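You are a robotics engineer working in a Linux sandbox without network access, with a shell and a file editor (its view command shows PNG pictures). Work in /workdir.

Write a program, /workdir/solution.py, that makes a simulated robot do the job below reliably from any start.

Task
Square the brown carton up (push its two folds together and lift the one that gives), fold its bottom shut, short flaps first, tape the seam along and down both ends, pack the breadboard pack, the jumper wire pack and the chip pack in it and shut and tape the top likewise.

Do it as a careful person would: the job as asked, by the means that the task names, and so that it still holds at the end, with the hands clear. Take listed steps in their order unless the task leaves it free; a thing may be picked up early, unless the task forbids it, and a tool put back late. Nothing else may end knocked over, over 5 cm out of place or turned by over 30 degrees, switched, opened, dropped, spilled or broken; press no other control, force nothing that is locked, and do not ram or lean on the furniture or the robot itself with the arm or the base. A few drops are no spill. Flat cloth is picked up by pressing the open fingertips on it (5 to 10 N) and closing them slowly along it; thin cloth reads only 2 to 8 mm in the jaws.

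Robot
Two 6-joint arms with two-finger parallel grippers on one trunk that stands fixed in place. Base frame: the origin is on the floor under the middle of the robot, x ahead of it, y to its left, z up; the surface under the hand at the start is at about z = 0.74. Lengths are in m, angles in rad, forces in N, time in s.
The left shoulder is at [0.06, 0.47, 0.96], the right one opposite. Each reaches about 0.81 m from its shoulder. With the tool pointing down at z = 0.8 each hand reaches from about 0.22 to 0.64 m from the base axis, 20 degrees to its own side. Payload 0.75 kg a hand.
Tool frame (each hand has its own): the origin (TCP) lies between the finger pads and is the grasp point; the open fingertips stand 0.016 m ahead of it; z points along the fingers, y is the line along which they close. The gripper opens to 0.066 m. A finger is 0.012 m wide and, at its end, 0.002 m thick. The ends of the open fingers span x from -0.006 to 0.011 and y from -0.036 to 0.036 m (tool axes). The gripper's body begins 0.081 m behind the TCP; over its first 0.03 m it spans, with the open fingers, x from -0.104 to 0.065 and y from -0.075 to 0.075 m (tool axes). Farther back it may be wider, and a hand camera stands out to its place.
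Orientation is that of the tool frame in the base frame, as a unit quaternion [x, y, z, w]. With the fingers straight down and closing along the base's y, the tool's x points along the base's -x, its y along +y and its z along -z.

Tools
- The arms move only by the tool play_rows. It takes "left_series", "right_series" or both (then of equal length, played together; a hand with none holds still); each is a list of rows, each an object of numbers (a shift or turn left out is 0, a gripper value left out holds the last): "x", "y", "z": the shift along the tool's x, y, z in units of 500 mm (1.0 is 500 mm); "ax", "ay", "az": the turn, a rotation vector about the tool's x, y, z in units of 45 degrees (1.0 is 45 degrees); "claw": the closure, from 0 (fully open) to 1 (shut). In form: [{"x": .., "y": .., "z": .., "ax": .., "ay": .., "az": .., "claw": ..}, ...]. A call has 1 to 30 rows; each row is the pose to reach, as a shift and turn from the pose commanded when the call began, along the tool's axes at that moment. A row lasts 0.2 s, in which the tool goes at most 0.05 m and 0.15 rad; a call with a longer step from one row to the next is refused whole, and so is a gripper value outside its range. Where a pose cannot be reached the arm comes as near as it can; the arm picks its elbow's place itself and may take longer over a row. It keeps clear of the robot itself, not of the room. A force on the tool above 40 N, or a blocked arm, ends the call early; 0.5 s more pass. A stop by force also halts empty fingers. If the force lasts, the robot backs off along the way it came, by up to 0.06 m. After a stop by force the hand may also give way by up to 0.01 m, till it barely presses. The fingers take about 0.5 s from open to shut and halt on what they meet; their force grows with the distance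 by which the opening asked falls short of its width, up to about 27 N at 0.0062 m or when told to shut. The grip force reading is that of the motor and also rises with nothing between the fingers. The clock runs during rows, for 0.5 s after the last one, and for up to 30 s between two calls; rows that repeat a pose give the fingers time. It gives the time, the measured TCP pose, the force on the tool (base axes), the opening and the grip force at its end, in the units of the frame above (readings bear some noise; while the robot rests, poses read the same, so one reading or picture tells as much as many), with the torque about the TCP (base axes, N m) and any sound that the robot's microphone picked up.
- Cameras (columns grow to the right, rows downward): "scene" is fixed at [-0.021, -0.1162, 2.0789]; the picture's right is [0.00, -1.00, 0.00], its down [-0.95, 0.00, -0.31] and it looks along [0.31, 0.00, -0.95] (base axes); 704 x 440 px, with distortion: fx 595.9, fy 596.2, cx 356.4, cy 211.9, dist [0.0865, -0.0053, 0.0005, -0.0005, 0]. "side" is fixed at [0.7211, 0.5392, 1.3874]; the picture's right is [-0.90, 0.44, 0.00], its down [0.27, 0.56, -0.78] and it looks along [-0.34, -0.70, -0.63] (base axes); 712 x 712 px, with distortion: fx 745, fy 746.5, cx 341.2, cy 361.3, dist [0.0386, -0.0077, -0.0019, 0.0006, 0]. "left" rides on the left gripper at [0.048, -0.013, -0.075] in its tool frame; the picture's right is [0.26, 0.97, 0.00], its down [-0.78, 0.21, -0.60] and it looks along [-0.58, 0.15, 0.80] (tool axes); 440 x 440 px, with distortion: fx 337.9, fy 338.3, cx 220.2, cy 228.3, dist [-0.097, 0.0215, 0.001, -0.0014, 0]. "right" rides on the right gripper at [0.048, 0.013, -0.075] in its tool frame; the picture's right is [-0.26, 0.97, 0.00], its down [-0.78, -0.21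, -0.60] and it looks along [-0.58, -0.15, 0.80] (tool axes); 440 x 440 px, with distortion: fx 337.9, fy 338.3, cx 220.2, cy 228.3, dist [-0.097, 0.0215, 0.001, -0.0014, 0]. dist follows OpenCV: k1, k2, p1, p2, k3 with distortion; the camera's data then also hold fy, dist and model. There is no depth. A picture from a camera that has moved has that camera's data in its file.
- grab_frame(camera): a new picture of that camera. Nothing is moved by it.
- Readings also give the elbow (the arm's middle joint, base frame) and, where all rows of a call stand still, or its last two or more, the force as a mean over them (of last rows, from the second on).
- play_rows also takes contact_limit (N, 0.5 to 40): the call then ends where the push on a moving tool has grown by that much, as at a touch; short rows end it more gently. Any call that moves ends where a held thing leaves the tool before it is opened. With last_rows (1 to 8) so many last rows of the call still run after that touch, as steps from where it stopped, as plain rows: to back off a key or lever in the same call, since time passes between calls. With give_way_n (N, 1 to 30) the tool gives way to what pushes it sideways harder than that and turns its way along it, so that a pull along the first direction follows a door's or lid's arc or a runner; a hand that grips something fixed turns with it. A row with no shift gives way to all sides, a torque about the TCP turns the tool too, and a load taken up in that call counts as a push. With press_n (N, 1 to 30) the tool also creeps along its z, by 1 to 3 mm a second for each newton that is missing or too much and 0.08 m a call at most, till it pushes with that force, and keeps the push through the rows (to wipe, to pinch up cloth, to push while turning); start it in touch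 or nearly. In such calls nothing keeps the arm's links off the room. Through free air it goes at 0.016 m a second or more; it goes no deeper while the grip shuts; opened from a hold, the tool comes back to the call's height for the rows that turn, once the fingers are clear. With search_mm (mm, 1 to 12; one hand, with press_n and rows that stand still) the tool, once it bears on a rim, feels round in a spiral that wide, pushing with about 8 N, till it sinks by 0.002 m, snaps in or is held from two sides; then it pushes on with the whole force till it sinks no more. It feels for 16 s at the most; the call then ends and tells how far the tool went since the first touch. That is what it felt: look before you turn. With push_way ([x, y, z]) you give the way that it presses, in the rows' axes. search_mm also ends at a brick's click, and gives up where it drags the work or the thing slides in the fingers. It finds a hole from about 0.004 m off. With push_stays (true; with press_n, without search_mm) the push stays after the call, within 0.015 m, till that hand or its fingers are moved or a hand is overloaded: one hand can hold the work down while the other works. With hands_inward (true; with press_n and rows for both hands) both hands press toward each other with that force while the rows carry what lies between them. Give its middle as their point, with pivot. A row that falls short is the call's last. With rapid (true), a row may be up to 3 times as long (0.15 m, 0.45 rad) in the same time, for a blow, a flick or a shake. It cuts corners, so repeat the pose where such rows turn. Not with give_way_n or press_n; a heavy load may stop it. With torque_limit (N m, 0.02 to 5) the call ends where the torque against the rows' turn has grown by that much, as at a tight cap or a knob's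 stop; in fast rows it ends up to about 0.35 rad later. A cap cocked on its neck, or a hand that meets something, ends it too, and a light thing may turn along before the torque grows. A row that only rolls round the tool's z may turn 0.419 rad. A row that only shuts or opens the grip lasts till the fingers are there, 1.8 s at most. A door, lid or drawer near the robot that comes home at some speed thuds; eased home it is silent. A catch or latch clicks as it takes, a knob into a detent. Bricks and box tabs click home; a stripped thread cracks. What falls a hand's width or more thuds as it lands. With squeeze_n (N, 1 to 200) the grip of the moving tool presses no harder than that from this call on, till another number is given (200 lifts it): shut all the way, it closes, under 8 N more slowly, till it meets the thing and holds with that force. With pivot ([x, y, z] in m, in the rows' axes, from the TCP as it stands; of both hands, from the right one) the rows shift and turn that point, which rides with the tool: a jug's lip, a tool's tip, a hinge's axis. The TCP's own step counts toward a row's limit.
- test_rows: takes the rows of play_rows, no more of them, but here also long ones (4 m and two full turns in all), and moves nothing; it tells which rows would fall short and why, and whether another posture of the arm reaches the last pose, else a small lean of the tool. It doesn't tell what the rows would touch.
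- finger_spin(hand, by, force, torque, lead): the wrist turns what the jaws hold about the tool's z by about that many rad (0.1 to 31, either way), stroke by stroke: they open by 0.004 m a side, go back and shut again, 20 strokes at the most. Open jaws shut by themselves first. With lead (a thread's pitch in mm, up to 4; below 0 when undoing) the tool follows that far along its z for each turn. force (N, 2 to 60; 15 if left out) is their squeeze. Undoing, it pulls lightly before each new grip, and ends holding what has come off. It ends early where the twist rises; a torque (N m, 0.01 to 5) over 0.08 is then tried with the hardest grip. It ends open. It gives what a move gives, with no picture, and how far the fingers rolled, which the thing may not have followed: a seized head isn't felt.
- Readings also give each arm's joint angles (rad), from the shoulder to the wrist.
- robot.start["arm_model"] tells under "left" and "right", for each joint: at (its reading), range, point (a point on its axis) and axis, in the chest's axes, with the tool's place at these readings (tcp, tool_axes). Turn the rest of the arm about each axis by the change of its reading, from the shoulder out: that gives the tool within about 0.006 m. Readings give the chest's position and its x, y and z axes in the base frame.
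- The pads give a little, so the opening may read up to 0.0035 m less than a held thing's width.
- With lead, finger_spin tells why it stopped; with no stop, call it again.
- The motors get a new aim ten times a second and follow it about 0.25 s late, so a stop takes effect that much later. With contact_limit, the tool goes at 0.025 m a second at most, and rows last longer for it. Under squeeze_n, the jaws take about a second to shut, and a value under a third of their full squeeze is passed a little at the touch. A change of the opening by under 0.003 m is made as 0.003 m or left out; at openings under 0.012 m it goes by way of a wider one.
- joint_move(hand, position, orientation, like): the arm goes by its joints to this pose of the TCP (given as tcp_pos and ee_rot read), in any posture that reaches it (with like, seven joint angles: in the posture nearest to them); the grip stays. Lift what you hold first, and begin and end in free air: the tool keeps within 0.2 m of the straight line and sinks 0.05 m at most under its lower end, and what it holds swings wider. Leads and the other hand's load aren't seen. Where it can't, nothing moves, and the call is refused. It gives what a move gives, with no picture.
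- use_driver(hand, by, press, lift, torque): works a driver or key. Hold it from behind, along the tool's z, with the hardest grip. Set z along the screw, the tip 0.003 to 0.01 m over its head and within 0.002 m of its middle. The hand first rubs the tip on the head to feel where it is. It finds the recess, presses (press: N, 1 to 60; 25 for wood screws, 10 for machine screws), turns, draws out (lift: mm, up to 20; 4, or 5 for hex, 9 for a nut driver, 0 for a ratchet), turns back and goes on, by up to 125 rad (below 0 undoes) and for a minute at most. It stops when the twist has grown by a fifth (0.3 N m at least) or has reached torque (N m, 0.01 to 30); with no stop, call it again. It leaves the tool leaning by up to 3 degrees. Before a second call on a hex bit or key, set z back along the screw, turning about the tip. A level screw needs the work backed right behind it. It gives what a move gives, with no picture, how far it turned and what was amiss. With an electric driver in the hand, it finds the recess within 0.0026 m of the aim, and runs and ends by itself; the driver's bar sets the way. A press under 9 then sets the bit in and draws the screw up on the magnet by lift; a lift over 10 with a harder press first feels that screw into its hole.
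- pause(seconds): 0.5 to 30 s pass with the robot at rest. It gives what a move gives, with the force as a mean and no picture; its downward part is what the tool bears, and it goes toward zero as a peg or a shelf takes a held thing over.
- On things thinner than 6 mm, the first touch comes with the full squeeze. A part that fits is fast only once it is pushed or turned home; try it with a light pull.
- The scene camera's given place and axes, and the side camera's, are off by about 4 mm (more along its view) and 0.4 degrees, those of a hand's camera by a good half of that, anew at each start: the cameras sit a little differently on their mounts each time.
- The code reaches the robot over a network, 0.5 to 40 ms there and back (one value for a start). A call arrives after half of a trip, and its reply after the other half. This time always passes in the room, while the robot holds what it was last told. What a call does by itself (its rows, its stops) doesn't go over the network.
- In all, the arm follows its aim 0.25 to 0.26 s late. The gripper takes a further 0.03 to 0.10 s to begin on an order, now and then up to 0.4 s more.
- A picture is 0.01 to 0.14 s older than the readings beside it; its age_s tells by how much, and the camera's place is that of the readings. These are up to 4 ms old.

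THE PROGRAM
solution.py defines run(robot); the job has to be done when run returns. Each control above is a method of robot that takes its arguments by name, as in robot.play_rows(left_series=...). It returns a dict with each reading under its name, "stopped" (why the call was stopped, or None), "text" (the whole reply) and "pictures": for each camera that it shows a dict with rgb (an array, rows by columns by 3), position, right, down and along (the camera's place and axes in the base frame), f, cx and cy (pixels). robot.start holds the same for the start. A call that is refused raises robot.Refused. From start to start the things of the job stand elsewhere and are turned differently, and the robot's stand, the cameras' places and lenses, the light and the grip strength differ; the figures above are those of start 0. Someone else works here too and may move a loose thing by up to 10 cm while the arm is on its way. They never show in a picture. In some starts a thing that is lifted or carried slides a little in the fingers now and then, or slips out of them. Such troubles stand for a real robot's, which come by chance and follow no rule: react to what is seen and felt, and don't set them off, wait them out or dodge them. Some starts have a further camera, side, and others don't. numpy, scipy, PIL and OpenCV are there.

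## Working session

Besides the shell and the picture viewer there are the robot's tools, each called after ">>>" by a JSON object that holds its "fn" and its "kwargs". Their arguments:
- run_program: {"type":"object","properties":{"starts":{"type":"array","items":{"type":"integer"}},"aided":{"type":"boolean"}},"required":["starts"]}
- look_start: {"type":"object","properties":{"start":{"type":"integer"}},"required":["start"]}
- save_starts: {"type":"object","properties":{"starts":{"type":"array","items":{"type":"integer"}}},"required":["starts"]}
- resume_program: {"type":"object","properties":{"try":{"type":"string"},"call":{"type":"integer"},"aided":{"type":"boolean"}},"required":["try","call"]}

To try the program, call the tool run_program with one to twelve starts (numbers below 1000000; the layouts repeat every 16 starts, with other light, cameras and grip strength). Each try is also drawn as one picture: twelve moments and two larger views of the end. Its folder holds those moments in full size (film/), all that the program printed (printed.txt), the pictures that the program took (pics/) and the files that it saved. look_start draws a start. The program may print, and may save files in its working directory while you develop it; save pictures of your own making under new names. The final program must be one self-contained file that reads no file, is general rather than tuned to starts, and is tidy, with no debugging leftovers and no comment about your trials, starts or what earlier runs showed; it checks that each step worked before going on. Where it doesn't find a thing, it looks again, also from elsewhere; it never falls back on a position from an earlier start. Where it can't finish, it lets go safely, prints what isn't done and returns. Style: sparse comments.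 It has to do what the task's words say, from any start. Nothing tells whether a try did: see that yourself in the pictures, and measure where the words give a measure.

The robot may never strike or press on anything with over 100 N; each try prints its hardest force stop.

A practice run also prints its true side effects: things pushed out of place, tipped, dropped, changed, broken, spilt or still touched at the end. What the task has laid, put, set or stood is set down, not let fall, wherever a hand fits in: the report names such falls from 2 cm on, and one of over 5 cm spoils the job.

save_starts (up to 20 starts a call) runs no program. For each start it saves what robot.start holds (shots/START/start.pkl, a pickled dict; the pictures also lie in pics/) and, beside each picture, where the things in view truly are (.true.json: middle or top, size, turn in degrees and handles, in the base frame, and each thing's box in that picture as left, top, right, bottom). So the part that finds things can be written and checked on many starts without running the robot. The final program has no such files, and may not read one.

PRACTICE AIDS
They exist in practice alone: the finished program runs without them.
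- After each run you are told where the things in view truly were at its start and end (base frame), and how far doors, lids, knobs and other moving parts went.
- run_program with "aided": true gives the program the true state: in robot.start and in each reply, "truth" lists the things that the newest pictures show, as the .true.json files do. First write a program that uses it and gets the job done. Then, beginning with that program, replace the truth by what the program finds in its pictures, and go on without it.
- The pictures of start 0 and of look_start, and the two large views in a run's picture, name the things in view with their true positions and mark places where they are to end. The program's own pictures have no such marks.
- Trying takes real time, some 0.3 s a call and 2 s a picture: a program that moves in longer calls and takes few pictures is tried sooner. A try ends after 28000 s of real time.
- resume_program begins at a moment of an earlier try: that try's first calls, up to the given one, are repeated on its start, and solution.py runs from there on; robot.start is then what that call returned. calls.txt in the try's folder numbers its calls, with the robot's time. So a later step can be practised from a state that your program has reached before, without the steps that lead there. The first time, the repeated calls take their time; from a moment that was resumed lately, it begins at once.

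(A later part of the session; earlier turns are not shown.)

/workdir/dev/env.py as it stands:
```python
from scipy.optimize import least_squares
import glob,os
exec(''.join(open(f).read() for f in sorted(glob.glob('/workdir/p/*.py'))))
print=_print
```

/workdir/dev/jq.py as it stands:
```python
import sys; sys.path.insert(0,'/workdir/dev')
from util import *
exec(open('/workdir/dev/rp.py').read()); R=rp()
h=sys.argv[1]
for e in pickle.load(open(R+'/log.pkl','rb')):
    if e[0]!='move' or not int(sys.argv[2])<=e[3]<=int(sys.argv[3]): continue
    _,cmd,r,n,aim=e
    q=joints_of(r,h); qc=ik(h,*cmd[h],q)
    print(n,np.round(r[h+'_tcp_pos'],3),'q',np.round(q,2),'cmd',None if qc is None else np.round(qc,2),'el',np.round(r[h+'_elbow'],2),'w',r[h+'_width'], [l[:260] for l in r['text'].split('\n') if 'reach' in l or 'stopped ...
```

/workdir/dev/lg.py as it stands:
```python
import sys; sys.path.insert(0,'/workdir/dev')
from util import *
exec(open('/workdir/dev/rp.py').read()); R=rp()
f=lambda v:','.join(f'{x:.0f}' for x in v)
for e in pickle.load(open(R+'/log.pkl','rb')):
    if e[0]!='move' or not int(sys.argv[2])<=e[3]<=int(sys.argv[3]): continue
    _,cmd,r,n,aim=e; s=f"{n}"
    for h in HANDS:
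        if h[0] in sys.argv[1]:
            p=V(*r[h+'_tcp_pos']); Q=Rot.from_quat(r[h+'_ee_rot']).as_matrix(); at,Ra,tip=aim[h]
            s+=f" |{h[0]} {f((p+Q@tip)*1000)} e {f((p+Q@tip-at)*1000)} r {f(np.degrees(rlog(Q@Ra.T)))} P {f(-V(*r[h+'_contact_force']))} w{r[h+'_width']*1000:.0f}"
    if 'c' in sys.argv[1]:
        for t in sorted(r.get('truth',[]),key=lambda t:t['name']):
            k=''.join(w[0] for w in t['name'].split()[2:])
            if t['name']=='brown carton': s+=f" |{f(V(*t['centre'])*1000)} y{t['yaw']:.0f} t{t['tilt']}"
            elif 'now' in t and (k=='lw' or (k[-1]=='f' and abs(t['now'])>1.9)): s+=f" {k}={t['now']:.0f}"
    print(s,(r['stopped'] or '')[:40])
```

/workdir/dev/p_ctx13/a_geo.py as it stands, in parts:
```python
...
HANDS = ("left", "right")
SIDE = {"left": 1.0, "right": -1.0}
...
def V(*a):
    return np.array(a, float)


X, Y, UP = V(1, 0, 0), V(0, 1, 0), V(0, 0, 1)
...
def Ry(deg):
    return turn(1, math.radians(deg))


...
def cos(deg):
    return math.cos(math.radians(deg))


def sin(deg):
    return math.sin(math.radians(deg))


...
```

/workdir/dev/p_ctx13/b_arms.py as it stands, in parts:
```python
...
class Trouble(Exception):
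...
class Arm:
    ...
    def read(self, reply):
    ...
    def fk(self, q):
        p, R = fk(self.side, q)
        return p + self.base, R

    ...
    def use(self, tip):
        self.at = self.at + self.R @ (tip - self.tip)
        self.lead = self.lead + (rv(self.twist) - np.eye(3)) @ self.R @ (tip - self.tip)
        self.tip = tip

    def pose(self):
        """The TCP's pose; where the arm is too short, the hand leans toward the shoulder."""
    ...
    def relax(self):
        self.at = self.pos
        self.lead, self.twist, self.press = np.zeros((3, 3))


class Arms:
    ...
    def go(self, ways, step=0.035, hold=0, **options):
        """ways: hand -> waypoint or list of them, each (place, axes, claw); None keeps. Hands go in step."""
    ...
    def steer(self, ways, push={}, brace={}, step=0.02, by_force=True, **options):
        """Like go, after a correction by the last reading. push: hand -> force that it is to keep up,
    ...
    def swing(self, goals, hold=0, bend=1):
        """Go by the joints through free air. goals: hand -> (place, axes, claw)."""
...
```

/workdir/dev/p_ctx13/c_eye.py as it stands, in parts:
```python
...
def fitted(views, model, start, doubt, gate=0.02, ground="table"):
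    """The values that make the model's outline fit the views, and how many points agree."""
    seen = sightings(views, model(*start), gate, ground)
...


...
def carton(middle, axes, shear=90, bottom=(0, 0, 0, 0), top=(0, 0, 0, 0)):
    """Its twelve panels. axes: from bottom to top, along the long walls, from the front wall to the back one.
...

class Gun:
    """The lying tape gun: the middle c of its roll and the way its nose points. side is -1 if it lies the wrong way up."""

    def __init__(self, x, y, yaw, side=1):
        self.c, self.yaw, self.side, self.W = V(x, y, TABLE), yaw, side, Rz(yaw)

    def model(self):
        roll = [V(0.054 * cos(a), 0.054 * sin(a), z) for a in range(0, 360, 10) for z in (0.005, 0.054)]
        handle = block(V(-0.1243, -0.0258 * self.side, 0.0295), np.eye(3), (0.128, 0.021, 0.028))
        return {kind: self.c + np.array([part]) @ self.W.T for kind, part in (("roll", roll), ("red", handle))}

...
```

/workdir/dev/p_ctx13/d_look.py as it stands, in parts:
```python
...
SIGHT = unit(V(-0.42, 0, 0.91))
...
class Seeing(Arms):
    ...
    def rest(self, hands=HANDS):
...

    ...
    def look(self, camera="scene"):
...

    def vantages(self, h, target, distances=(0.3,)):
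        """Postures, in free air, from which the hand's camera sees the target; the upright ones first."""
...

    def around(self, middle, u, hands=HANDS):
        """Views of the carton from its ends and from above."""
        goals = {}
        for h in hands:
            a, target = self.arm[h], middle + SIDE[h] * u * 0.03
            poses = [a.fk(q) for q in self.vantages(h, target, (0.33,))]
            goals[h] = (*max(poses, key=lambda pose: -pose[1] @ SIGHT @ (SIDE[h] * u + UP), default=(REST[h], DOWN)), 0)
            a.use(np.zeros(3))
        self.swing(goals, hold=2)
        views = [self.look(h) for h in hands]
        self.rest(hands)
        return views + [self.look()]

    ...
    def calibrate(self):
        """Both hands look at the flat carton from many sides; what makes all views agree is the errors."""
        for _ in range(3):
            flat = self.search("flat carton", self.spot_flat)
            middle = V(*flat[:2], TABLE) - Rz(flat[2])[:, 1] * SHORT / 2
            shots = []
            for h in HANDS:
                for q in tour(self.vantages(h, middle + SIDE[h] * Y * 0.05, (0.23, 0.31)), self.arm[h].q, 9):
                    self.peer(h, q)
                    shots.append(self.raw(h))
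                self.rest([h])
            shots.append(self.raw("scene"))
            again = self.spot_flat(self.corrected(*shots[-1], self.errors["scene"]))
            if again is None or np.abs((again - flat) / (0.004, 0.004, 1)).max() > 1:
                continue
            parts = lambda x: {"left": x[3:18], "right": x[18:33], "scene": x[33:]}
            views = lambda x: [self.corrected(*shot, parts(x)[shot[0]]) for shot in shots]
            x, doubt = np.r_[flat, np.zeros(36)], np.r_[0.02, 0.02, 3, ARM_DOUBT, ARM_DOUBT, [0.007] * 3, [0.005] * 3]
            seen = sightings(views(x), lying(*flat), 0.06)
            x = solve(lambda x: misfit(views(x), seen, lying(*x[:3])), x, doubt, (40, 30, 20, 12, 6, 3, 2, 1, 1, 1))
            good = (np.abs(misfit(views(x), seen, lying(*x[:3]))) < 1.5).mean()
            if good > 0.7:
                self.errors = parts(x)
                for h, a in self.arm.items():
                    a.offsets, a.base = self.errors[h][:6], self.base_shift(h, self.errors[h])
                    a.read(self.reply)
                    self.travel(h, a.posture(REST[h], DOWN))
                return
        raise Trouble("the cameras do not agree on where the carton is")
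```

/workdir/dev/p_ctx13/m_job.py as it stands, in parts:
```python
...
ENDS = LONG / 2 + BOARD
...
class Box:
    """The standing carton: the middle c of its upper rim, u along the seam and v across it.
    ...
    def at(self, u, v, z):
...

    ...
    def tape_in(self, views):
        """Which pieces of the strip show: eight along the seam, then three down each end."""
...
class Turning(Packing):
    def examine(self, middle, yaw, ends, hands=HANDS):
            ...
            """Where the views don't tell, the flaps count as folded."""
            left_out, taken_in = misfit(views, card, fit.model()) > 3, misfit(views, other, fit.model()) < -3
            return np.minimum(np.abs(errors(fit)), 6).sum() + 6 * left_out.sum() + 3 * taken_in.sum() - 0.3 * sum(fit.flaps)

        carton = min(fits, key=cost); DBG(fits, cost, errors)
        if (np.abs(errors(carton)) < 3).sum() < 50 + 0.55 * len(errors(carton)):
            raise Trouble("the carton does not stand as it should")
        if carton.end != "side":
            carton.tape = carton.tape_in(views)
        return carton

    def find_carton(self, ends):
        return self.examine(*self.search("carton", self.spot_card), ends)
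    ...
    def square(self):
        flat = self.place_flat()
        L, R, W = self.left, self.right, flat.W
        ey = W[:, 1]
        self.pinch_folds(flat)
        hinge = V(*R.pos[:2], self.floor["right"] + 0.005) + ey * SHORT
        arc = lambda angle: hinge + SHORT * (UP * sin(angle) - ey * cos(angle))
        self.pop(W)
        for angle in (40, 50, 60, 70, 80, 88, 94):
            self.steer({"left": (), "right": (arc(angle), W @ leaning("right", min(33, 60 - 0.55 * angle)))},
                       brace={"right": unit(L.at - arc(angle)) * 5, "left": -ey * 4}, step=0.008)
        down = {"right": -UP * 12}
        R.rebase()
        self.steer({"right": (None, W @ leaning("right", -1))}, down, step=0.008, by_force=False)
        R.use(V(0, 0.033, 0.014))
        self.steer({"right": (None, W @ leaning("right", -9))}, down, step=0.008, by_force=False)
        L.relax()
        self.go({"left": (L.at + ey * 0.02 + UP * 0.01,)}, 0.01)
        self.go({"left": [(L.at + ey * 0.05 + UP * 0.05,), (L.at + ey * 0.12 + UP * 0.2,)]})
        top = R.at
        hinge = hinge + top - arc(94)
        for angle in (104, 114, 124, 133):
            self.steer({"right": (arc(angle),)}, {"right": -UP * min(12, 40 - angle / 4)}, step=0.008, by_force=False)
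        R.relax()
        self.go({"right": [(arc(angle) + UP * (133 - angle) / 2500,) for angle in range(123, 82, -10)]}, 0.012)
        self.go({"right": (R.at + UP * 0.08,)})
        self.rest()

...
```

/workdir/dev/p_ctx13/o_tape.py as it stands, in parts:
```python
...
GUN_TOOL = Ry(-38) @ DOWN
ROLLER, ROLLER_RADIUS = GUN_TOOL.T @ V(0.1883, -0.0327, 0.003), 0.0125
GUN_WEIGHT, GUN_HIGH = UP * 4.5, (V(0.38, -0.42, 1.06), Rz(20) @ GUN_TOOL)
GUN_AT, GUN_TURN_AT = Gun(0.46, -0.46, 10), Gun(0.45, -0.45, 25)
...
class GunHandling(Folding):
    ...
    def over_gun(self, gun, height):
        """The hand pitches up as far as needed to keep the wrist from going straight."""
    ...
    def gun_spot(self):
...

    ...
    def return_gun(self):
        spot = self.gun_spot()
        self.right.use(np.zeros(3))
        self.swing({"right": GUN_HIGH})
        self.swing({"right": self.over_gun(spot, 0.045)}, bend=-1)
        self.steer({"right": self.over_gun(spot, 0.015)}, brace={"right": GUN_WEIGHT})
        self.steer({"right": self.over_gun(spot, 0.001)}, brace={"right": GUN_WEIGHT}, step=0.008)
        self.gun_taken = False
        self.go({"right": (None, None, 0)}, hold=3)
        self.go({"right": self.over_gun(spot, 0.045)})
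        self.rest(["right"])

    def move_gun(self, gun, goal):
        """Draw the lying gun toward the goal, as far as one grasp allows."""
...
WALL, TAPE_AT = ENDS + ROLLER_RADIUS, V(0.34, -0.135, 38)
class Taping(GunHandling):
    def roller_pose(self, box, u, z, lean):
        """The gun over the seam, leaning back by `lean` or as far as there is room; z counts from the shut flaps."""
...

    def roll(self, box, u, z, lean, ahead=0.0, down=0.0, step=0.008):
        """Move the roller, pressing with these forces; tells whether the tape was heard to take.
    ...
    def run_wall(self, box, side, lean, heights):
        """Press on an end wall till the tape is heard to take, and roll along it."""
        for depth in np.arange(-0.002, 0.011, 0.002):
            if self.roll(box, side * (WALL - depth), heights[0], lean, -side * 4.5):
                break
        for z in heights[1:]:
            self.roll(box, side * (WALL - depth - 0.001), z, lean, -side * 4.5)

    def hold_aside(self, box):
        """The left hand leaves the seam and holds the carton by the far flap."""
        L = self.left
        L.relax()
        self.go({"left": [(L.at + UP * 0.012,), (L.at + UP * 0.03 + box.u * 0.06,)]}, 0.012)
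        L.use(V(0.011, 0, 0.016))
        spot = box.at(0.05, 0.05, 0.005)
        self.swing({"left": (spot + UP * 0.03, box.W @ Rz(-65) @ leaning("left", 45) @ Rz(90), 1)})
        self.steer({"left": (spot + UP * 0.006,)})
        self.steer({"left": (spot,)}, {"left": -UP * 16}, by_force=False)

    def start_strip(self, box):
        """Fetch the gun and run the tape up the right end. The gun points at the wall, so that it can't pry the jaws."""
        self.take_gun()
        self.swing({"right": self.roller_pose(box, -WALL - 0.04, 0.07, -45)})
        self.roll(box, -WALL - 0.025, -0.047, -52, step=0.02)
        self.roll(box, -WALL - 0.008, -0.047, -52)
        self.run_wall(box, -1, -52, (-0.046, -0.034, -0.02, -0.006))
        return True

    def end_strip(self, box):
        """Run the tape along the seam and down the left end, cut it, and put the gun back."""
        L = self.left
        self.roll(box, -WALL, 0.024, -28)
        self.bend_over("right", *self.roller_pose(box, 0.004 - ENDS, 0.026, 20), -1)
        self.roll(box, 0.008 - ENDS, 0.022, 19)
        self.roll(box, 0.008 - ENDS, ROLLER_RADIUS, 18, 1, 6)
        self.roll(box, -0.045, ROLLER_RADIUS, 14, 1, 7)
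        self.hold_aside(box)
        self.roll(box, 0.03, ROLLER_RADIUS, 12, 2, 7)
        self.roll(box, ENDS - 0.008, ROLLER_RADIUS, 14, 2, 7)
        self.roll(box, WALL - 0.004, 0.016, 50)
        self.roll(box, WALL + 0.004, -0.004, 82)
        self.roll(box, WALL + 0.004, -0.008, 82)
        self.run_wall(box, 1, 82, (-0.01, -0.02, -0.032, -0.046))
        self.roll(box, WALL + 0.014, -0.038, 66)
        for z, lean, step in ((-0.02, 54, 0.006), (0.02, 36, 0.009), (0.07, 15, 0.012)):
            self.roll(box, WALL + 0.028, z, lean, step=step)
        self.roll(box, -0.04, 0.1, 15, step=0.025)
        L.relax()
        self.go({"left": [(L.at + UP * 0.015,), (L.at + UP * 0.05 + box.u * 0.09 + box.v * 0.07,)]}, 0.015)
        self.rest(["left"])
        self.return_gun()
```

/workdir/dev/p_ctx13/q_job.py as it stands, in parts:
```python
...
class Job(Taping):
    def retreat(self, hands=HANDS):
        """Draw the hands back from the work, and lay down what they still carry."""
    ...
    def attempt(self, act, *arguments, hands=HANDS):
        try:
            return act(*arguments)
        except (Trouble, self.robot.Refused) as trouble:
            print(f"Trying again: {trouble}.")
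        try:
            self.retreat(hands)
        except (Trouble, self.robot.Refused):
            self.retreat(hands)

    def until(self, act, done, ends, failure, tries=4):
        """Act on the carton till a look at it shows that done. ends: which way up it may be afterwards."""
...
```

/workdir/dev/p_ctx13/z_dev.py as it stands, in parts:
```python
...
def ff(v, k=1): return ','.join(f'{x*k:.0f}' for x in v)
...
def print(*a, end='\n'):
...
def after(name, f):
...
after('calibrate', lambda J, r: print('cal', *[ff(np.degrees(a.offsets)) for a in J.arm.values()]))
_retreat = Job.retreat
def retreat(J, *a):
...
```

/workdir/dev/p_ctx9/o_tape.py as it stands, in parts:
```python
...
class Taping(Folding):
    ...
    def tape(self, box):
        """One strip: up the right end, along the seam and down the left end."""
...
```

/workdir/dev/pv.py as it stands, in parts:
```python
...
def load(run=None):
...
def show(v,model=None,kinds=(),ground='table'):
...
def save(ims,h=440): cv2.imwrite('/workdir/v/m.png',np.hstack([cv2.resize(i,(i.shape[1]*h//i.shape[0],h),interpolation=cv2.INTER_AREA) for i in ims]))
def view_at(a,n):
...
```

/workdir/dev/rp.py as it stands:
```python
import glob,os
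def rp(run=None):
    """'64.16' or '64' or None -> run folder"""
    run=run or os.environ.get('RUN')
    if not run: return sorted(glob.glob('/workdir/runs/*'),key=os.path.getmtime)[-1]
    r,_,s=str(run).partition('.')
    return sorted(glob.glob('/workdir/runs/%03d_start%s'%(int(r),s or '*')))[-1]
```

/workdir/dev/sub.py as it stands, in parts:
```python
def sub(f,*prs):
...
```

View /workdir/v/m.png

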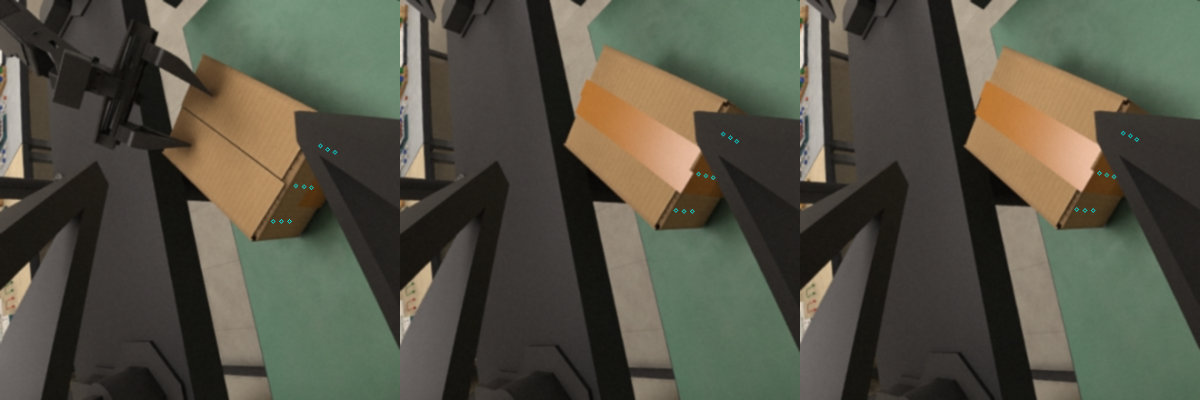

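```bash
cd /workdir; cat > /tmp/e.py <<'E'
exec(open('dev/sub.py').read())
sub('p/d_look.py','def around(self, middle, u, hands=HANDS):','def around(self, middle, u, hands=HANDS, apart=0.03):','middle + SIDE[h] * u * 0.03','middle + SIDE[h] * u * apart')
sub('p/m_job.py','''            carton.tape = carton.tape_in(views)
''','''            carton.tape = carton.tape_in(views)
            if carton.tape[:8].all() and not carton.tape.all():
                carton.tape |= carton.tape_in(self.around(carton.at(0, 0, -0.03), carton.u, hands, ENDS))
''')
sub('p/o_tape.py','''        L.relax()
        self.go({"left": [(L.at + UP * 0.012,), (L.at + UP * 0.03 + box.u * 0.06,)]}, 0.012)
''','''        self.lift_off(UP * 0.01 + box.u * 0.06)
''','''    def hold_aside(self, box):''','''    def lift_off(self, way):
        """The left hand rises clear of the flaps before it goes its way, or it would drag the carton along."""
        self.left.relax()
        self.go({"left": (self.left.at + UP * 0.022,)}, 0.008)
        self.go({"left": (self.left.at + way,)}, 0.015)

    def hold_aside(self, box):''','''        L.relax()
        self.go({"left": [(L.at + UP * 0.015,), (L.at + UP * 0.05 + box.u * 0.09 + box.v * 0.07,)]}, 0.015)
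''','''        self.lift_off(UP * 0.03 + box.u * 0.09 + box.v * 0.07)
''','''put the gun back."""
        L = self.left
''','''put the gun back."""
''','''        self.roll(box, 0.008 - ENDS, 0.022, 19)
        self.roll(box, 0.008 - ENDS, ROLLER_RADIUS, 18, 1, 6)
''','''        self.roll(box, 0.014 - ENDS, 0.022, 19)
        self.roll(box, 0.014 - ENDS, ROLLER_RADIUS, 18, 1, 6)
''','''        self.roll(box, WALL - 0.004, 0.016, 50)
        self.roll(box, WALL + 0.004, -0.004, 82)
        self.roll(box, WALL + 0.004, -0.008, 82)
''','''        self.roll(box, WALL + 0.004, 0.016, 50, 1)
        self.roll(box, WALL + 0.01, 0, 82)
        self.roll(box, WALL + 0.008, -0.009, 82)
''','np.arange(-0.002, 0.011, 0.002)','np.arange(-0.004, 0.011, 0.002)',
'''        self.swing({"right": self.roller_pose(box, -WALL - 0.04, 0.07, -45)})
''','''        self.swing({"right": self.roller_pose(box, -WALL - 0.04, 0.07, -45)})
        self.find_roller()
''','''    def start_strip(self, box):''','''    def find_roller(self):
        """The gun may have slid in the fingers. A little is made up for."""
        R, view = self.right, self.look()
        axes = R.axes @ GUN_TOOL.T
        placed = lambda points, pitch, slide: R.tcp - axes[:, 0] * 0.05 + (points + V(0.1343 + slide, 0.027, -0.026)) @ (axes @ Ry(pitch)).T
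        fits = [fitted([view], lambda *pose: {"roll": placed(GUN_TAPE, *pose)}, (pitch, 0), (8, 0.008), 0.03) for pitch in range(0, 60, 12)]
        (pitch, slide), agree = max(fits, key=lambda fit: fit[1])
        if agree < 50:
            return
        if abs(pitch) > 7 or abs(slide) > 0.015:
            raise Trouble("the tape gun has slid in the fingers")
        R.use((placed(NOSE, pitch, slide) - R.tcp) @ R.axes)

    def start_strip(self, box):''',
'''        self.steer({"right": self.over_gun(spot, 0.015)}, brace={"right": GUN_WEIGHT})
        self.steer({"right": self.over_gun(spot, 0.001)}, brace={"right": GUN_WEIGHT}, step=0.008)
        self.gun_taken = False
''','''        for height in (0.035, 0.025, 0.016, 0.008, 0.001):
            self.steer({"right": self.over_gun(spot, height)}, brace={"right": GUN_WEIGHT})
            if R.push[2] < -8:
                break
        R.relax()
        self.gun_taken = False
''','''        spot = self.gun_spot()
        self.right.use(np.zeros(3))
''','''        R, spot = self.right, self.gun_spot()
        R.use(np.zeros(3))
''','''        self.go({"right": self.over_gun(spot, 0.045)})
        self.rest(["right"])

    def move_gun''','''        self.go({"right": self.over_gun(spot, 0.055)})
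        self.rest(["right"])

    def move_gun''',
'''ROLLER, ROLLER_RADIUS = GUN_TOOL.T @ V(0.1883, -0.0327, 0.003), 0.0125
''','''NOSE, ROLLER_RADIUS = V(0.104, -0.0597, 0.029), 0.0125
ROLLER = GUN_TOOL.T @ (NOSE + V(0.0843, 0.027, -0.026))
GUN_TAPE = np.array([disc(0, 0, 0.054), np.r_[disc(*NOSE[:2], ROLLER_RADIUS)[:-2], disc(0, 0, 0.054)[8:10]]])
''')
sub('p/c_eye.py','''        roll = [V(0.054 * cos(a), 0.054 * sin(a), z) for a in range(0, 360, 10) for z in (0.005, 0.054)]
''','','(("roll", roll), ("red", handle))','(("roll", disc(0, 0, 0.054)), ("red", handle))',
'''class Gun:
''','''def disc(x, y, radius):
    """A round part of the gun that is as wide as the tape."""
    return np.array([V(x + radius * cos(a), y + radius * sin(a), z) for a in range(0, 360, 10) for z in (0.005, 0.054)])


class Gun:
''')
sub('p/q_job.py','''        try:
            self.retreat(hands)
        except (Trouble, self.robot.Refused):
            self.retreat(hands)
''','''        for _ in range(3):
            with suppress(Trouble, self.robot.Refused):
                return self.retreat(hands)
        raise Trouble("the hands could not be drawn back")
''')
sub('p/z_dev.py',"_retreat = Job.retreat","after('find_roller', lambda J, r: print('roller', ff(GUN_TOOL @ (J.right.tip - ROLLER), 1e3)))\n_retreat = Job.retreat")
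E
python3 /tmp/e.py; cat > /tmp/a.py <<'E'
exec(open('dev/pv.py').read())
J,v,T=view_at('84.35',112)
J.look=lambda *a:v; J.find_roller()
for end in ('top','bottom'):
  for c,yaw in (((.335,-.12),38),((.34,-.135),35),((.35,-.08),2)):
    b=Box(end,*c,yaw)
    for h in HANDS:
        a=J.arm[h]; target=b.at(SIDE[h]*ENDS,0,-0.03)
        poses=[a.fk(q) for q in J.vantages(h,target,(0.33,))]
        p,R=max(poses,key=lambda pose:-pose[1]@SIGHT@(SIDE[h]*b.u+UP))
        print(end,yaw,h,len(poses),p.round(2),round(-R@SIGHT@(SIDE[h]*b.u),2))
E
python3 /tmp/a.py; cut -c1-170 runs/083_start34/dev.txt | grep -v "^[~a-z]*<-\?[0-9]*,-\?[0-9]*,-\?[0-9]*@" | grep -v "^    " | sed -n '8,60p'
```

```text
roller 2,0,2
top 38 left 35 [0.2  0.11 0.99] 0.66
top 38 right 54 [ 0.52 -0.32  0.99] 0.65
top 35 left 35 [0.21 0.1  0.99] 0.67
top 35 right 51 [ 0.52 -0.34  0.99] 0.64
top 2 left 44 [0.36 0.18 1.  ] 0.65
top 2 right 51 [ 0.37 -0.34  1.  ] 0.65
bottom 38 left 30 [0.2  0.11 1.06] 0.66
bottom 38 right 47 [ 0.52 -0.32  1.06] 0.65
bottom 35 left 29 [0.21 0.1  1.06] 0.67
bottom 35 right 43 [ 0.46 -0.35  1.08] 0.53
bottom 2 left 40 [0.36 0.18 1.07] 0.65
bottom 2 right 46 [ 0.37 -0.34  1.07] 0.65
drag 2 117
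<pop@146> lw=29 | 338,-52,742 y-88 t0 | L 335,49,748 e -3,-1,-1 P -0,-8,3 | R 344,-274,817 e 0,0,0 P -0,9,-0 
[side] 346,-77 y1 s81  T err 0,1,-0 <@170> lw=81 | 346,-78,742 y-89 t0 
== stand 170
[bottom] 343,-79 y-0 s90 1,1,23,3 T.............. err -1,1,-0 <@197> lw=90 | 272,-80,861 y-90 t90 
== short 197
[bottom] 337,-75 y0 s93 1,69,23,74 T.............. err -1,2,0 <@216> lbf=66 lw=87 rbf=67 | 266,-73,861 y-90 t90 
== close 216
[bottom] 335,-141 y37 s95 42,87,-0,78 T.............. err -1,-0,0 <@247> bbf=90 btf=-4 ftf=6 lbf=91 lw=87 rbf=90 | 277,-181,861 y-53 t90 
Trying again: the long flaps are not held shut.
!!@247 the long flaps are not held shut [('seal', 1746)]
[bottom] 322,-130 y38 s94 38,86,-1,83 T.............. err -1,-1,-1 <@260> bbf=52 lbf=85 lw=87 rbf=89 | 265,-171,861 y-51 t90 
STOP@275 stopped in row 6 (left hand): the arm was blocked; the commanded pose 
Trying again: a move was stopped: stopped in row 6 (left hand): the arm was blocked; the commanded pose is now the measured one.
!!@275 a move was stopped: stopped in row 6 (left hand): the arm was blocked; [('seal', 1743), ('fold_long', 1386), ('crease_near', 1372)]
[bottom] 391,-112 y23 s92 53,83,23,84 T.............. err -0,-0,0 <@292> bbf=53 fbf=20 lbf=86 lw=88 rbf=88 | 324,-138,861 y-67 t90 
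[bottom] 344,-131 y41 s90 90,90,90,90 T.............. err -3,1,0 <@317> bbf=90 btf=11 fbf=90 ftf=-6 lbf=90 lw=90 rbf=90 | 292,-179,861 y-49 t90 
<gun@320> ('448,-495', 'y10 s1') true 414,-511,769 y10 t0 err 0,-2
[bottom] 344,-121 y43 s91 90,90,91,90 T############## err -1,-1,-0 <@376> bbf=90 fbf=90 lbf=90 lw=90 rbf=90 | 292,-169,861 y-47 t90 
<gun@379> ('451,-498', 'y10 s1') true 417,-514,769 y10 t0 err -0,-2
== flip 380
[bottom] 361,-79 y0 s90 90,90,85,90 T############## err -1,1,0 <@401> bbf=90 fbf=90 lbf=90 lw=90 rbf=90 | 290,-79,861 y-90 t90 
[top] 371,-79 y-0 s89 2,-1,4,5 T.............# err 1,3,-0 <@435> btf=4 lbf=90 lw=90 | 442,-81,792 y-90 t90 
== load 435
[top] 371,11 y-0 s89 1,1,5,4 T..........#..# err 0,1,-0 <@456> bbf=90 btf=4 lbf=90 lw=90 | 443,10,792 y-90 t90 
<pick@466> brea 379,562,810 180 -180,-22 ('30,1,5', 1)
[top] 375,9 y-2 s89 1,0,4,4 T..........#..# err 1,1,0 <@484> bbf=90 btf=4 lbf=90 lw=90 | 446,6,792 y-92 t90 
<pick@495> jump 374,475,813 0 -0,-17 ('22,1,6', 0)
[top] 375,9 y-2 s90 0,1,4,4 T..........#..# err 1,1,0 <@515> bbf=90 btf=4 lbf=90 lw=90 | 446,6,792 y-92 t90 
<pick@522> chip 374,390,812 180 -180,-17 ('19,1,8', 0)
[top] 375,9 y-2 s90 0,1,4,4 T..........#..# err 1,1,-0 <@542> bbf=90 btf=4 lbf=90 lw=90 | 446,6,792 y-92 t90 
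== short2 543
STOP@550 stopped in row 2 (right hand): the force on the tool passed its limit 
Trying again: a move was stopped: stopped in row 2 (right hand): the force on the tool passed its limit at 45 N (the readings are from after the stop); the commanded pose
!!@550 a move was stopped: stopped in row 2 (right hand): the force on the to [('fold_short', 1325)]
[top] 404,-46 y-6 s90 1,0,4,4 T..........#..# err 1,-0,0 <@565> btf=4 lbf=90 lw=90 | 475,-53,792 y-96 t90 
STOP@572 stopped in row 2 (right hand): the force on the tool passed its limit 
Trying again: a move was stopped: stopped in row 2 (right hand): the force on the tool passed its limit at 42 N (the readings are from after the stop); the commanded pose
!!@572 a move was stopped: stopped in row 2 (right hand): the force on the to [('fold_short', 1325)]
[top] 429,-106 y-11 s89 0,1,4,4 T..........#..# err 1,1,0 <@587> btf=4 lw=90 | 499,-120,792 y-101 t90 
STOP@595 stopped in row 2 (right hand): the force on the tool passed its limit 
Trying again: a move was stopped: stopped in row 2 (right hand): the force on the tool passed its limit at 42 N (the readings are from after the stop); the commanded pose
!!@595 a move was stopped: stopped in row 2 (right hand): the force on the to [('fold_short', 1325)]
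[top] 455,-147 y-20 s91 1,-3,4,4 T..........#..# err 1,1,-0 <@610> btf=4 rbf=90 rw=90 | 522,-173,792 y-110 t90 
Trying again: the left arm cannot reach [ 0.502 -0.021  0.967].
!!@610 the left arm cannot reach [ 0.502 -0.021  0.967] [('fold_short', 1319), ('swing', 382)]
[top] 455,-148 y-20 s90 0,2,4,3 T..........#..# err 1,1,-0 <@621> btf=4 rbf=90 rw=90 | 522,-173,792 y-110 t90 
EXC Trouble('the short flaps do not stay down') [('<lambda>', 1885), ('fold', 1733), ('until', 1703)] call 621
```

```bash
cd /workdir; cat p/e_packs.py
```

```text
# Handling the packs

def hand_points():
    """Points of the open hand, in tool axes: fingers, crossbar, housing, camera stalk and wrist."""
    boxes = [((0.002, s * (0.0345 + 0.15 * d), 0.016 - d), (0.017 + 0.6 * d, 0.003 + 0.3 * d, 0))
             for s in (1, -1) for d in np.arange(0, 0.07, 0.01)]
    boxes += [((0, 0, -0.093), (0.06, 0.15, 0.03)), ((-0.07, 0, -0.12), (0.076, 0.05, 0.043)),
              ((0.048, 0, -0.08), (0.034, 0.045, 0.018)), ((0, 0, -0.16), (0.07, 0.07, 0.1))]
    return np.vstack([V(*middle) + np.array(list(product(np.linspace(-0.5, 0.5, 2 + 5 * (size[2] > 0)), repeat=3))) * size
                      for middle, size in boxes])


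HAND_POINTS = hand_points()
CARRY_HEIGHT, HOVER, HANDY = 0.89, V(0.02, 0, -0.075), V(0.46, 0.12)


class Packing(Seeing):
    carried = None

    def reaches(self, h, points, R):
        a = self.arm[h]
        return all(a.margin(q) > 0.08 and q[2] > 0.58 and q[4] > 0.2 for q in (a.posture(p, R) for p in points))

    def drag(self, moves, force=6.0):
        """Press a fingertip on something and draw it along the table. moves: hand -> (from, to)."""

        def pose(h, p):
            home = SHOULDER[h] - p
            turn = Rz(math.degrees(math.atan2(-SIDE[h] * home[0], SIDE[h] * home[1])))
            for R in (turn @ leaning(h, tilt) for tilt in range(10, 47, 6)):
                if self.reaches(h, [p - R @ self.arm[h].tip + UP * z for z in (0, 0.07)], R):
                    break
            return p, R

        for h in moves:
            self.arm[h].use(V(0.002, SIDE[h] * 0.0345, 0.016))
        self.swing({h: (start + UP * 0.07, pose(h, start)[1], 0) for h, (start, _) in moves.items()})
        self.steer({h: (start + UP * 0.006,) for h, (start, _) in moves.items()})
        for part in (0, 0.5, 1, 1):
            self.steer({h: pose(h, start + (end - start) * part) for h, (start, end) in moves.items()},
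                       {h: -UP * force for h in moves}, step=0.012 if part else 0.004, by_force=False)
        for h in moves:
            self.arm[h].relax()
        self.go({h: [(self.arm[h].at + UP * 0.01,), (self.arm[h].at + UP * 0.07,)] for h in moves})
        self.rest(moves)

    def find_pack(self, name):
        pack = self.spot_pack(name, self.look("left"))
        if pack is None:
            self.go({"left": (V(*self.left.at[:2], max(self.left.at[2], 0.96)),)})
            self.rest()
            pack = self.search(name, partial(self.spot_pack, name), ["left"])
        return pack

    @staticmethod
    def grasp(pack, turn, lean, depth=1.0, ahead=0.0):
        """The TCP's pose with the jaws across the pack and the hand leaning along it."""
        low, W = max(pack.ground + 0.003, pack.ground + pack.size[2] - depth), Rz(pack.yaw + turn)
        return V(*pack.middle[:2], low + 0.016 * cos(lean) + 0.009 * abs(sin(lean))) + W[:, 0] * ahead, W @ Ry(lean) @ DOWN

    def can_grasp(self, pack, way):
        p, R = self.grasp(pack, *way)
        x, y, z = (points := p + HAND_POINTS @ R.T).T
        floor = np.where(x < 0.195, PLATFORM + 0.01, np.where(y > 0.23, BENCH, pack.ground))
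        return (self.reaches("left", [p, p - R[:, 2] * 0.08, V(*p[:2], CARRY_HEIGHT)], R) and (z > floor).all()
                and all(other.depth(points).max() < -0.003 for name, other in self.things.items() if name != pack.name))

    def pick(self, name, choose):
        """Take the pack in the way that choose(pack) gives. False if there is no such way."""
        L, pack, steady = self.left, self.things[name], False
        for _ in range(4):
            way = choose(pack)
            if way is None:
                return False
            p, R = self.grasp(pack, *way)
            L.use(np.zeros(3))
            self.swing({"left": (p + R @ HOVER, R, 0)}, hold=1)
            if steady:
                break
            before, pack = pack, self.find_pack(name)
            pack.yaw = before.yaw + wrapped(pack.yaw - before.yaw)
            self.things[name] = pack
            steady = np.linalg.norm(pack.middle - before.middle) < 0.012 and abs(pack.yaw - before.yaw) < 10
            if steady and np.linalg.norm(L.at - p) < 0.09:
                break
            self.go({"left": (V(*L.at[:2], max(L.at[2], CARRY_HEIGHT)),)})
        else:
            raise Trouble(f"the {name} is not where it was seen")
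        p, R = self.grasp(pack, *way)
        self.steer({"left": (p + UP * (pack.size[2] + 0.004), R)})
        self.settle(["left"], 0.001)
        self.steer({"left": (p,)}, step=0.01)
        if L.pos[2] > p[2] + 0.005 and L.push[2] < -8:
            raise Trouble(f"the fingers came down on the {name}")
        self.settle(["left"], 0.004, tries=1)
        self.go({"left": (None, None, 1)}, hold=4)
        if abs(L.width - pack.size[1]) > 0.005:
            raise Trouble(f"the fingers missed the {name}")
        self.carried = pack, way
        self.go({"left": (V(*p[:2], CARRY_HEIGHT),)}, 0.02)
        self.check_pack()
        return True

    def holds_pack(self):
        return self.carried is not None and self.left.width > 0.01

    def check_pack(self):
        if not self.holds_pack():
            raise Trouble(f"the {self.carried[0].name} has slipped out")

    def put(self, p, R):
        """Set the held pack down with the TCP at about p, and let go."""
        self.steer({"left": (p + UP * 0.012, R)})
        self.steer({"left": (p + UP * 0.004,)}, step=0.006)
        self.feel(["left"], far=0.012, force=3.0)
        self.left.relax()
        self.go({"left": (None, None, max(0.0, 1 - (self.carried[0].size[1] + 0.012) / 0.066))}, hold=2)
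        self.carried = None

    def bench_spots(self):
        free = np.zeros(GRID.shape[:2], bool)
        for y in (0.38, 0.47, 0.56):
            self.peer("left", self.vantages("left", V(0.38, y, BENCH))[0])
            free |= self.look("left").plan("bench", BENCH)
        free = ndimage.uniform_filter(free.astype(float), (65, 41)) > 0.97
        spots = []
        for x, y in sorted(GRID[free & (GRID[..., 1] > 0.39)].tolist(), key=lambda p: p[1] + 2 * abs(p[0] - 0.375)):
            spot = V(x, y, BENCH)
            if all(abs(x - other[0]) > 0.13 or abs(y - other[1]) > 0.085 for other in spots) and 0.3 < x < 0.5:
                spots.append(spot)
        if len(spots) < len(PACKS):
            raise Trouble("there is no room to set the packs aside")
        return spots

    def parking(self, pack, way):
        """The hand's pose that sets the pack, held in this way, on its spot on the bench; None if there is none."""
        parked = Pack(pack.name, self.spots[pack.name] + UP * pack.size[2] / 2, 0, pack.size)
        return next((self.grasp(parked, turn, *way[1:]) for turn in (0, 180) if self.can_grasp(parked, (turn, *way[1:]))), None)

    def way_aside(self, pack):
        turns = sorted((0, 180), key=lambda turn: abs(wrapped(pack.yaw + turn + 20, 360)))
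        return next(((turn, lean) for lean in (0, -12, 12, -24, 24, -36, 36) for turn in turns
                     if self.can_grasp(pack, (turn, lean)) and self.parking(pack, (turn, lean))), None)

    def lay_aside(self):
        pose = self.parking(*self.carried)
        if pose is None:
            raise Trouble("there is no room to set the pack down")
        p, R = pose
        self.swing({"left": (V(*p[:2], CARRY_HEIGHT), R)})
        self.check_pack()
        self.put(p, R)
        self.go({"left": [(V(*p[:2], CARRY_HEIGHT),), (p + R @ HOVER + UP * 0.025,)]}, hold=1)

    def set_aside(self, name):
        """Carry the pack to its spot on the bench or, if it can't be grasped, draw it to a better place."""
        if self.pick(name, self.way_aside):
            return self.lay_aside()
        pack = self.things[name]
        top = pack.middle + UP * pack.size[2] / 2
        goal = HANDY if pack.ground < BENCH - 0.01 else self.spots[name][:2]
        self.drag({"left": (top, top + np.r_[capped(goal - top[:2], 0.1), 0])})

    def stow(self, name, box, floor):
        """Lay the pack in the middle of the carton, where the short flaps pass it when they fold."""
        L = self.left
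        lean, depth = (-22, 0.013) if floor < TABLE + 0.015 else (-17, 0.016)

        def choose(pack):
            way = (wrapped(pack.yaw) - pack.yaw, lean, depth, pack.size[0] / 4)
            return way if pack.ground > BENCH - 0.01 and self.can_grasp(pack, way) else None

        if not self.pick(name, choose):
            self.set_aside(name)
            self.things[name] = self.find_pack(name)
            return self.rest()
        pack, way = self.carried
        p, R = self.grasp(Pack(name, V(*box.at(0, 0.009, 0)[:2], floor + pack.size[2] / 2), box.yaw, pack.size), 0, *way[1:])
        self.go({"left": (V(*L.at[:2], 0.96),)})
        self.swing({"left": (V(*p[:2], 0.96), R)})
        self.check_pack()
        self.unmoved(box)
        self.steer({"left": (V(*p[:2], 0.945),)})
        self.steer({"left": (V(*p[:2], 0.87),)})
        self.put(p, R)
        self.go({"left": (V(*p[:2], 0.96),)}, 0.02)
        self.rest()

    def packed(self, name, box):
        within = (np.abs((GRID - box.c[:2]) @ box.W[:2, :2]) < (SHORT / 2, LONG / 2)).all(-1)
        shows = lambda camera: (self.look(camera).plan(PACKS[name][0], box.c[2] - HIGH / 2) & within).sum() > 50
        seen = shows("scene")
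        for q in self.vantages("left", box.c)[:not seen]:
            self.peer("left", q)
            seen = shows("left")
            self.rest()
        return seen
```

```bash
cd /workdir; RUN=83.34 python3 dev/lg.py lrc 543 551 | cut -c1-175; RUN=83.34 python3 dev/lg.py lrc 565 573 | cut -c1-175; RUN=83.34 python3 dev/jq.py right 547 550 | cut -c1-150; cat > /tmp/a.py <<'E'
exec(open('dev/pv.py').read())
L,J=load('83.34')
print([(e[1],e[2]) for e in L if e[0]=='pic' and 535<e[1]<566])
ims=[]
for n in (540,546):
    n=min((e[1] for e in L if e[0]=='pic' and e[2]!='left'),key=lambda k:abs(k-n))
    J,v,T=view_at('83.34',n); ims.append(show(v) if v.rgb.shape[1]==440 else show(v)[120:400,150:500])
save(ims,400)
E
python3 /tmp/a.py
```

```text
544 |l 380,149,955 e 1,5,-11 r 7,-3,-6 P 2,-2,1 w0 |r 371,-122,968 e 1,3,1 r 0,-0,-3 P 2,1,1 w0 |446,6,792 y-92 t90 bbf=90 btf=4 fbf=90 lbf=90 lw=90 rbf=90 
546 |l 374,138,879 e -5,4,-13 r 6,-2,-8 P -1,0,-1 w0 |r 371,-115,890 e 1,1,-2 r 1,-0,-3 P 0,-0,-1 w0 |446,6,792 y-92 t90 bbf=90 btf=4 fbf=90 lbf=90 lw=90 rbf=90 
547 |l 376,120,881 e -3,1,-11 r 6,-3,-8 P 1,-1,-1 w0 |r 372,-98,891 e 1,3,-1 r 1,-0,-3 P 3,2,1 w0 |446,6,792 y-92 t90 bbf=90 btf=4 fbf=90 lbf=90 lw=90 rbf=90 
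548 |l 380,116,877 e 2,12,-13 r 6,-3,-7 P 3,-9,-4 w0 |r 378,-92,888 e 7,-7,-1 r 0,-0,-4 P 4,10,-4 w0 |450,7,792 y-92 t90 bbf=90 btf=4 fbf=90 lbf=90 ltf=3 lw=90 rbf=90 rtf=3 
549 |l 400,117,876 e 22,31,-8 r 7,-4,-5 P 6,-26,-14 w0 |r 393,-89,885 e 21,-21,1 r -0,-1,-5 P 8,28,-15 w0 |466,7,792 y-94 t90 bbf=90 btf=4 fbf=90 lbf=90 ltf=3 lw=90 rbf=90 rtf
550 |l 415,119,877 e 38,47,3 r 6,-4,-4 P -4,2,-4 w0 |r 404,-87,886 e 32,-34,12 r 1,-1,-6 P -4,-2,-3 w0 |481,8,792 y-95 t90 bbf=90 btf=4 fbf=90 lbf=90 ltf=2 lw=90 rbf=90 rtf=2 
551 |l 413,120,875 e -8,3,-14 r 6,-2,-7 P -2,0,0 w0 |r 402,-88,933 e -2,1,1 r 1,-0,-3 P -0,1,3 w0 |478,-17,816 y-95 t90 bbf=90 btf=4 fbf=90 lbf=90 ltf=2 lw=90 rbf=90 
566 |l 417,92,953 e -0,4,-13 r 7,-3,-5 P 3,-2,1 w0 |r 392,-177,966 e 1,2,-0 r 0,-0,-3 P 2,2,0 w0 |475,-53,792 y-96 t90 bbf=90 btf=4 fbf=90 lbf=90 lw=90 rbf=90 
568 |l 412,82,878 e -5,3,-14 r 6,-3,-7 P -1,0,-0 w0 |r 393,-171,891 e 1,-0,-1 r 1,-0,-3 P -1,-0,-1 w0 |475,-53,792 y-96 t90 bbf=90 btf=4 fbf=90 lbf=90 lw=90 rbf=90 
569 |l 411,64,878 e -5,1,-13 r 6,-3,-7 P 3,-2,-0 w0 |r 394,-153,892 e 1,2,0 r 1,-0,-3 P 3,1,0 w0 |475,-53,792 y-96 t90 bbf=90 btf=4 fbf=90 lbf=90 lw=90 rbf=90 
570 |l 419,60,877 e 5,12,-12 r 6,-4,-6 P 3,-7,-2 w0 |r 402,-148,889 e 7,-7,-1 r 0,-0,-4 P 3,8,-3 w0 |480,-53,792 y-96 t90 bbf=90 btf=4 fbf=90 lbf=90 ltf=3 lw=90 rbf=90 rtf=3 
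571 |l 438,63,874 e 26,32,-10 r 7,-5,-4 P 3,-20,-10 w0 |r 412,-143,884 e 15,-20,0 r 0,-1,-5 P 8,24,-12 w0 |493,-52,792 y-99 t90 bbf=90 btf=4 fbf=90 lbf=90 ltf=3 lw=90 rbf=90 r
572 |l 457,65,874 e 46,49,0 r 6,-5,-3 P -2,2,-5 w0 |r 426,-140,884 e 28,-31,11 r 1,-1,-6 P 2,1,-4 w0 |509,-51,792 y-100 t90 bbf=90 btf=4 fbf=90 lbf=90 ltf=2 lw=90 rbf=90 rtf=3
573 |l 457,67,873 e -4,4,-14 r 7,-3,-6 P -2,1,-0 w0 |r 427,-140,932 e 2,1,2 r 1,-1,-4 P -1,-0,3 w0 |508,-75,817 y-100 t90 bbf=90 btf=4 fbf=90 lbf=90 ltf=2 lw=90 rbf=90 
547 [ 0.371 -0.103  0.902] q [0.75 0.32 1.76 0.42 0.76 0.58] cmd [0.75 0.31 1.75 0.42 0.77 0.58] el [ 0.17 -0.37  1.23] w 0.0 []
548 [ 0.378 -0.097  0.899] q [0.75 0.35 1.72 0.41 0.78 0.6 ] cmd [0.77 0.34 1.7  0.42 0.77 0.61] el [ 0.18 -0.36  1.22] w 0.0 []
549 [ 0.392 -0.094  0.896] q [0.74 0.38 1.67 0.38 0.78 0.63] cmd [0.81 0.39 1.64 0.41 0.76 0.65] el [ 0.18 -0.36  1.22] w 0.0 []
550 [ 0.404 -0.092  0.897] q [0.73 0.4  1.64 0.4  0.78 0.62] cmd [0.83 0.44 1.6  0.45 0.75 0.62] el [ 0.19 -0.36  1.21] w 0.0 ['stopped in row 2 (righ
[(537, 'scene'), (539, 'left'), (540, 'right'), (542, 'scene'), (543, 'scene'), (545, 'scene'), (560, 'scene'), (562, 'left'), (563, 'right'), (565, 'scene')]
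```

```bash
cd /workdir; RUN=83.34 python3 dev/lg.py lrc 236 243 | cut -c1-195 | sed 's/ r [-0-9,]*//g';  RUN=83.34 python3 dev/lg.py lrc 261 280 | cut -c1-195| sed 's/ r [-0-9,]*//g'; grep -A1 "^== short 1" runs/083_start34/dev.txt; grep -B2 "^== short 1" runs/083_start34/dev.txt
```

```text
236 |l 294,-118,912 e 7,7,-16 P -1,-3,-5 w66 |r 407,-183,931 e -1,-2,-2 P 3,1,-4 w19 |280,-178,861 y-53 t90 bbf=70 ftf=4 lbf=87 lw=87 rbf=89 
237 |l 294,-118,912 e 7,7,-16 P -1,-2,-6 w66 |r 420,-261,936 e -1,-3,-13 P -0,0,2 w20 |279,-178,861 y-53 t90 bbf=70 ftf=4 lbf=87 lw=87 rbf=89 
238 |l 291,-121,902 e 2,2,-15 P 2,-5,-22 w66 |r 420,-261,937 e -1,-3,-12 P -0,-0,2 w20 |278,-181,861 y-53 t90 bbf=90 btf=-4 ftf=6 lbf=90 lw=87 rbf=90 
239 |l 291,-120,901 e 2,3,-15 P -4,-1,-19 w66 |r 420,-261,937 e -1,-3,-12 P -0,-1,1 w20 |278,-181,861 y-53 t90 bbf=90 btf=-4 ftf=6 lbf=90 lw=87 rbf=90 
240 |l 291,-120,901 e 2,3,-16 P -1,-4,-22 w66 |r 420,-261,937 e -0,-3,-12 P 0,-1,3 w20 |278,-181,861 y-53 t90 bbf=90 btf=-4 ftf=6 lbf=90 lw=87 rbf=90 
241 |l 292,-121,901 e 2,3,-16 P -1,-2,-21 w66 |r 420,-261,937 e -1,-3,-12 P -0,0,2 w20 |278,-181,861 y-53 t90 bbf=90 btf=-4 ftf=6 lbf=91 lw=87 rbf=90 
242 |l 292,-120,901 e 2,3,-16 P -1,-3,-22 w66 |r 420,-261,937 e -0,-3,-12 P -0,-0,3 w20 |277,-181,861 y-53 t90 bbf=90 btf=-4 ftf=6 lbf=91 lw=87 rbf=90 
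243 |l 292,-121,901 e 2,3,-16 P -1,-5,-24 w66 |r 240,-450,1062 e 1,0,2 P -2,-0,-1 w66 |277,-181,861 y-53 t90 bbf=90 btf=-4 ftf=6 lbf=91 lw=87 rbf=90 
261 |l 253,280,1060 e 13,10,0 P -1,1,-1 w66 |r 423,-228,974 e 1,-2,-5 P 2,0,-0 w66 |265,-171,861 y-51 t90 bbf=52 lbf=85 lw=87 rbf=89 
263 |l 253,280,1060 e 13,10,0 P -1,2,-1 w66 |r 401,-163,947 e -1,2,-6 P 0,1,-1 w66 |265,-171,861 y-51 t90 bbf=52 lbf=85 lw=87 rbf=89 
264 |l 252,280,1060 e 13,10,0 P -2,1,-1 w66 |r 402,-163,947 e -0,2,-5 P -0,-1,-4 w4 |271,-172,861 y-49 t90 bbf=44 lbf=84 lw=87 rbf=88 
265 |l 252,280,1060 e 12,10,0 P -1,2,1 w66 |r 433,-140,950 e 1,-0,-4 P 2,1,-1 w2 |292,-144,886 y-54 t100 bbf=47 lbf=84 lw=87 rbf=89 
266 |l 252,280,1060 e 12,10,0 P -1,2,-0 w66 |r 432,-139,949 e 0,1,-3 P -1,-1,-5 w2 |292,-144,886 y-54 t100 bbf=48 lbf=84 lw=87 rbf=89 
267 |l 253,280,1060 e 13,10,0 P -0,1,-0 w66 |r 418,-150,925 e -1,-0,-5 P 1,2,-7 w2 |294,-141,870 y-54 t94 bbf=72 btf=14 lbf=88 lw=87 rbf=89 
268 |l 253,280,1060 e 13,10,0 P -0,1,-1 w66 |r 433,-160,925 e -6,4,-5 P 2,-1,-8 w3 |309,-137,879 y-60 t95 bbf=74 btf=13 lbf=88 lw=87 rbf=89 
269 |l 253,280,1060 e 13,10,0 P -1,1,-1 w66 |r 434,-161,924 e -5,4,-5 P 1,-2,-8 w3 |310,-136,879 y-60 t95 bbf=75 btf=14 lbf=88 lw=87 rbf=89 
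270 |l 220,-37,974 e -26,-16,-7 P -0,0,-1 w66 |r 434,-162,924 e -5,3,-5 P 2,-2,-6 w3 |310,-136,880 y-61 t95 bbf=75 btf=14 lbf=88 lw=87 rbf=89 
271 |l 252,-96,956 e -27,-17,-7 P 1,-3,-0 w66 |r 434,-162,924 e -5,3,-5 P 1,-2,-6 w3 |310,-136,880 y-61 t95 bbf=75 btf=13 lbf=88 lw=87 rbf=89 
272 |l 256,-96,955 e -24,-17,-8 P -0,-2,-0 w2 |r 434,-162,924 e -5,3,-5 P 2,-2,-6 w3 |310,-137,880 y-60 t95 bbf=75 btf=13 fbf=-4 lbf=88 lw=87 rbf=89 
273 |l 265,-86,948 e -33,-18,-10 P 1,4,-4 w3 |r 435,-162,924 e -4,3,-5 P 2,-6,-5 w3 |311,-134,879 y-61 t95 bbf=75 btf=13 fbf=15 lbf=88 lw=87 rbf=89 
274 |l 274,-79,933 e -39,-19,-12 P 3,2,-5 w3 |r 437,-163,924 e -3,2,-6 P 0,-5,-7 w3 |315,-135,874 y-62 t95 bbf=74 btf=13 fbf=38 lbf=88 lw=87 rbf=89 
275 |l 278,-78,923 e -44,-23,-5 P 1,-0,-3 w4 |r 441,-165,932 e 2,-0,3 P 0,2,-2 w3 |321,-140,872 y-63 t94 bbf=69 btf=17 fbf=40 lbf=88 lw=87 rbf=89 stopped in row 6 (left hand
276 |l 278,-78,923 e -30,-13,-15 P 0,-0,-4 w4 |r 443,-165,941 e 1,-1,2 P -1,0,-5 w28 |319,-139,871 y-64 t95 bbf=53 btf=17 fbf=39 lbf=88 lw=87 rbf=89 
277 |l 274,-79,923 e -34,-15,-15 P 1,-0,-5 w4 |r 441,-206,942 e -2,2,-5 P -3,-2,2 w29 |315,-141,872 y-65 t94 bbf=56 btf=14 fbf=40 lbf=89 lw=88 rbf=89 
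278 |l 274,-79,924 e -34,-15,-15 P 1,-1,-5 w4 |r 441,-207,993 e -2,1,-4 P 0,-0,1 w29 |315,-141,872 y-65 t94 bbf=53 btf=14 fbf=40 lbf=89 lw=88 rbf=88 
279 |l 274,-79,924 e -34,-15,-14 P 0,-0,-5 w4 |r 441,-208,1043 e -2,0,-4 P -0,-1,1 w29 |315,-141,872 y-65 t94 bbf=53 btf=14 fbf=40 lbf=89 lw=88 rbf=88 
280 |l 273,-80,929 e -31,-14,-11 P -1,3,2 w30 |r 442,-208,1044 e -1,0,-3 P -0,-0,2 w29 |324,-138,861 y-67 t90 bbf=53 btf=6 fbf=20 lbf=86 lw=88 rbf=88 
== short 197
    1,69,23,74:2485 1,70,23,74:2497 1,7,23,74:2604 1,69,23,1:2785 n763 0.95
    1,1,23,3:2402 1,91,23,3:2607 1,0,22,52:2708 1,94,23,65:2919 n766 0.95
[bottom] 343,-79 y-0 s90 1,1,23,3 T.............. err -1,1,-0 <@197> lw=90 | 272,-80,861 y-90 t90 
== short 197
```

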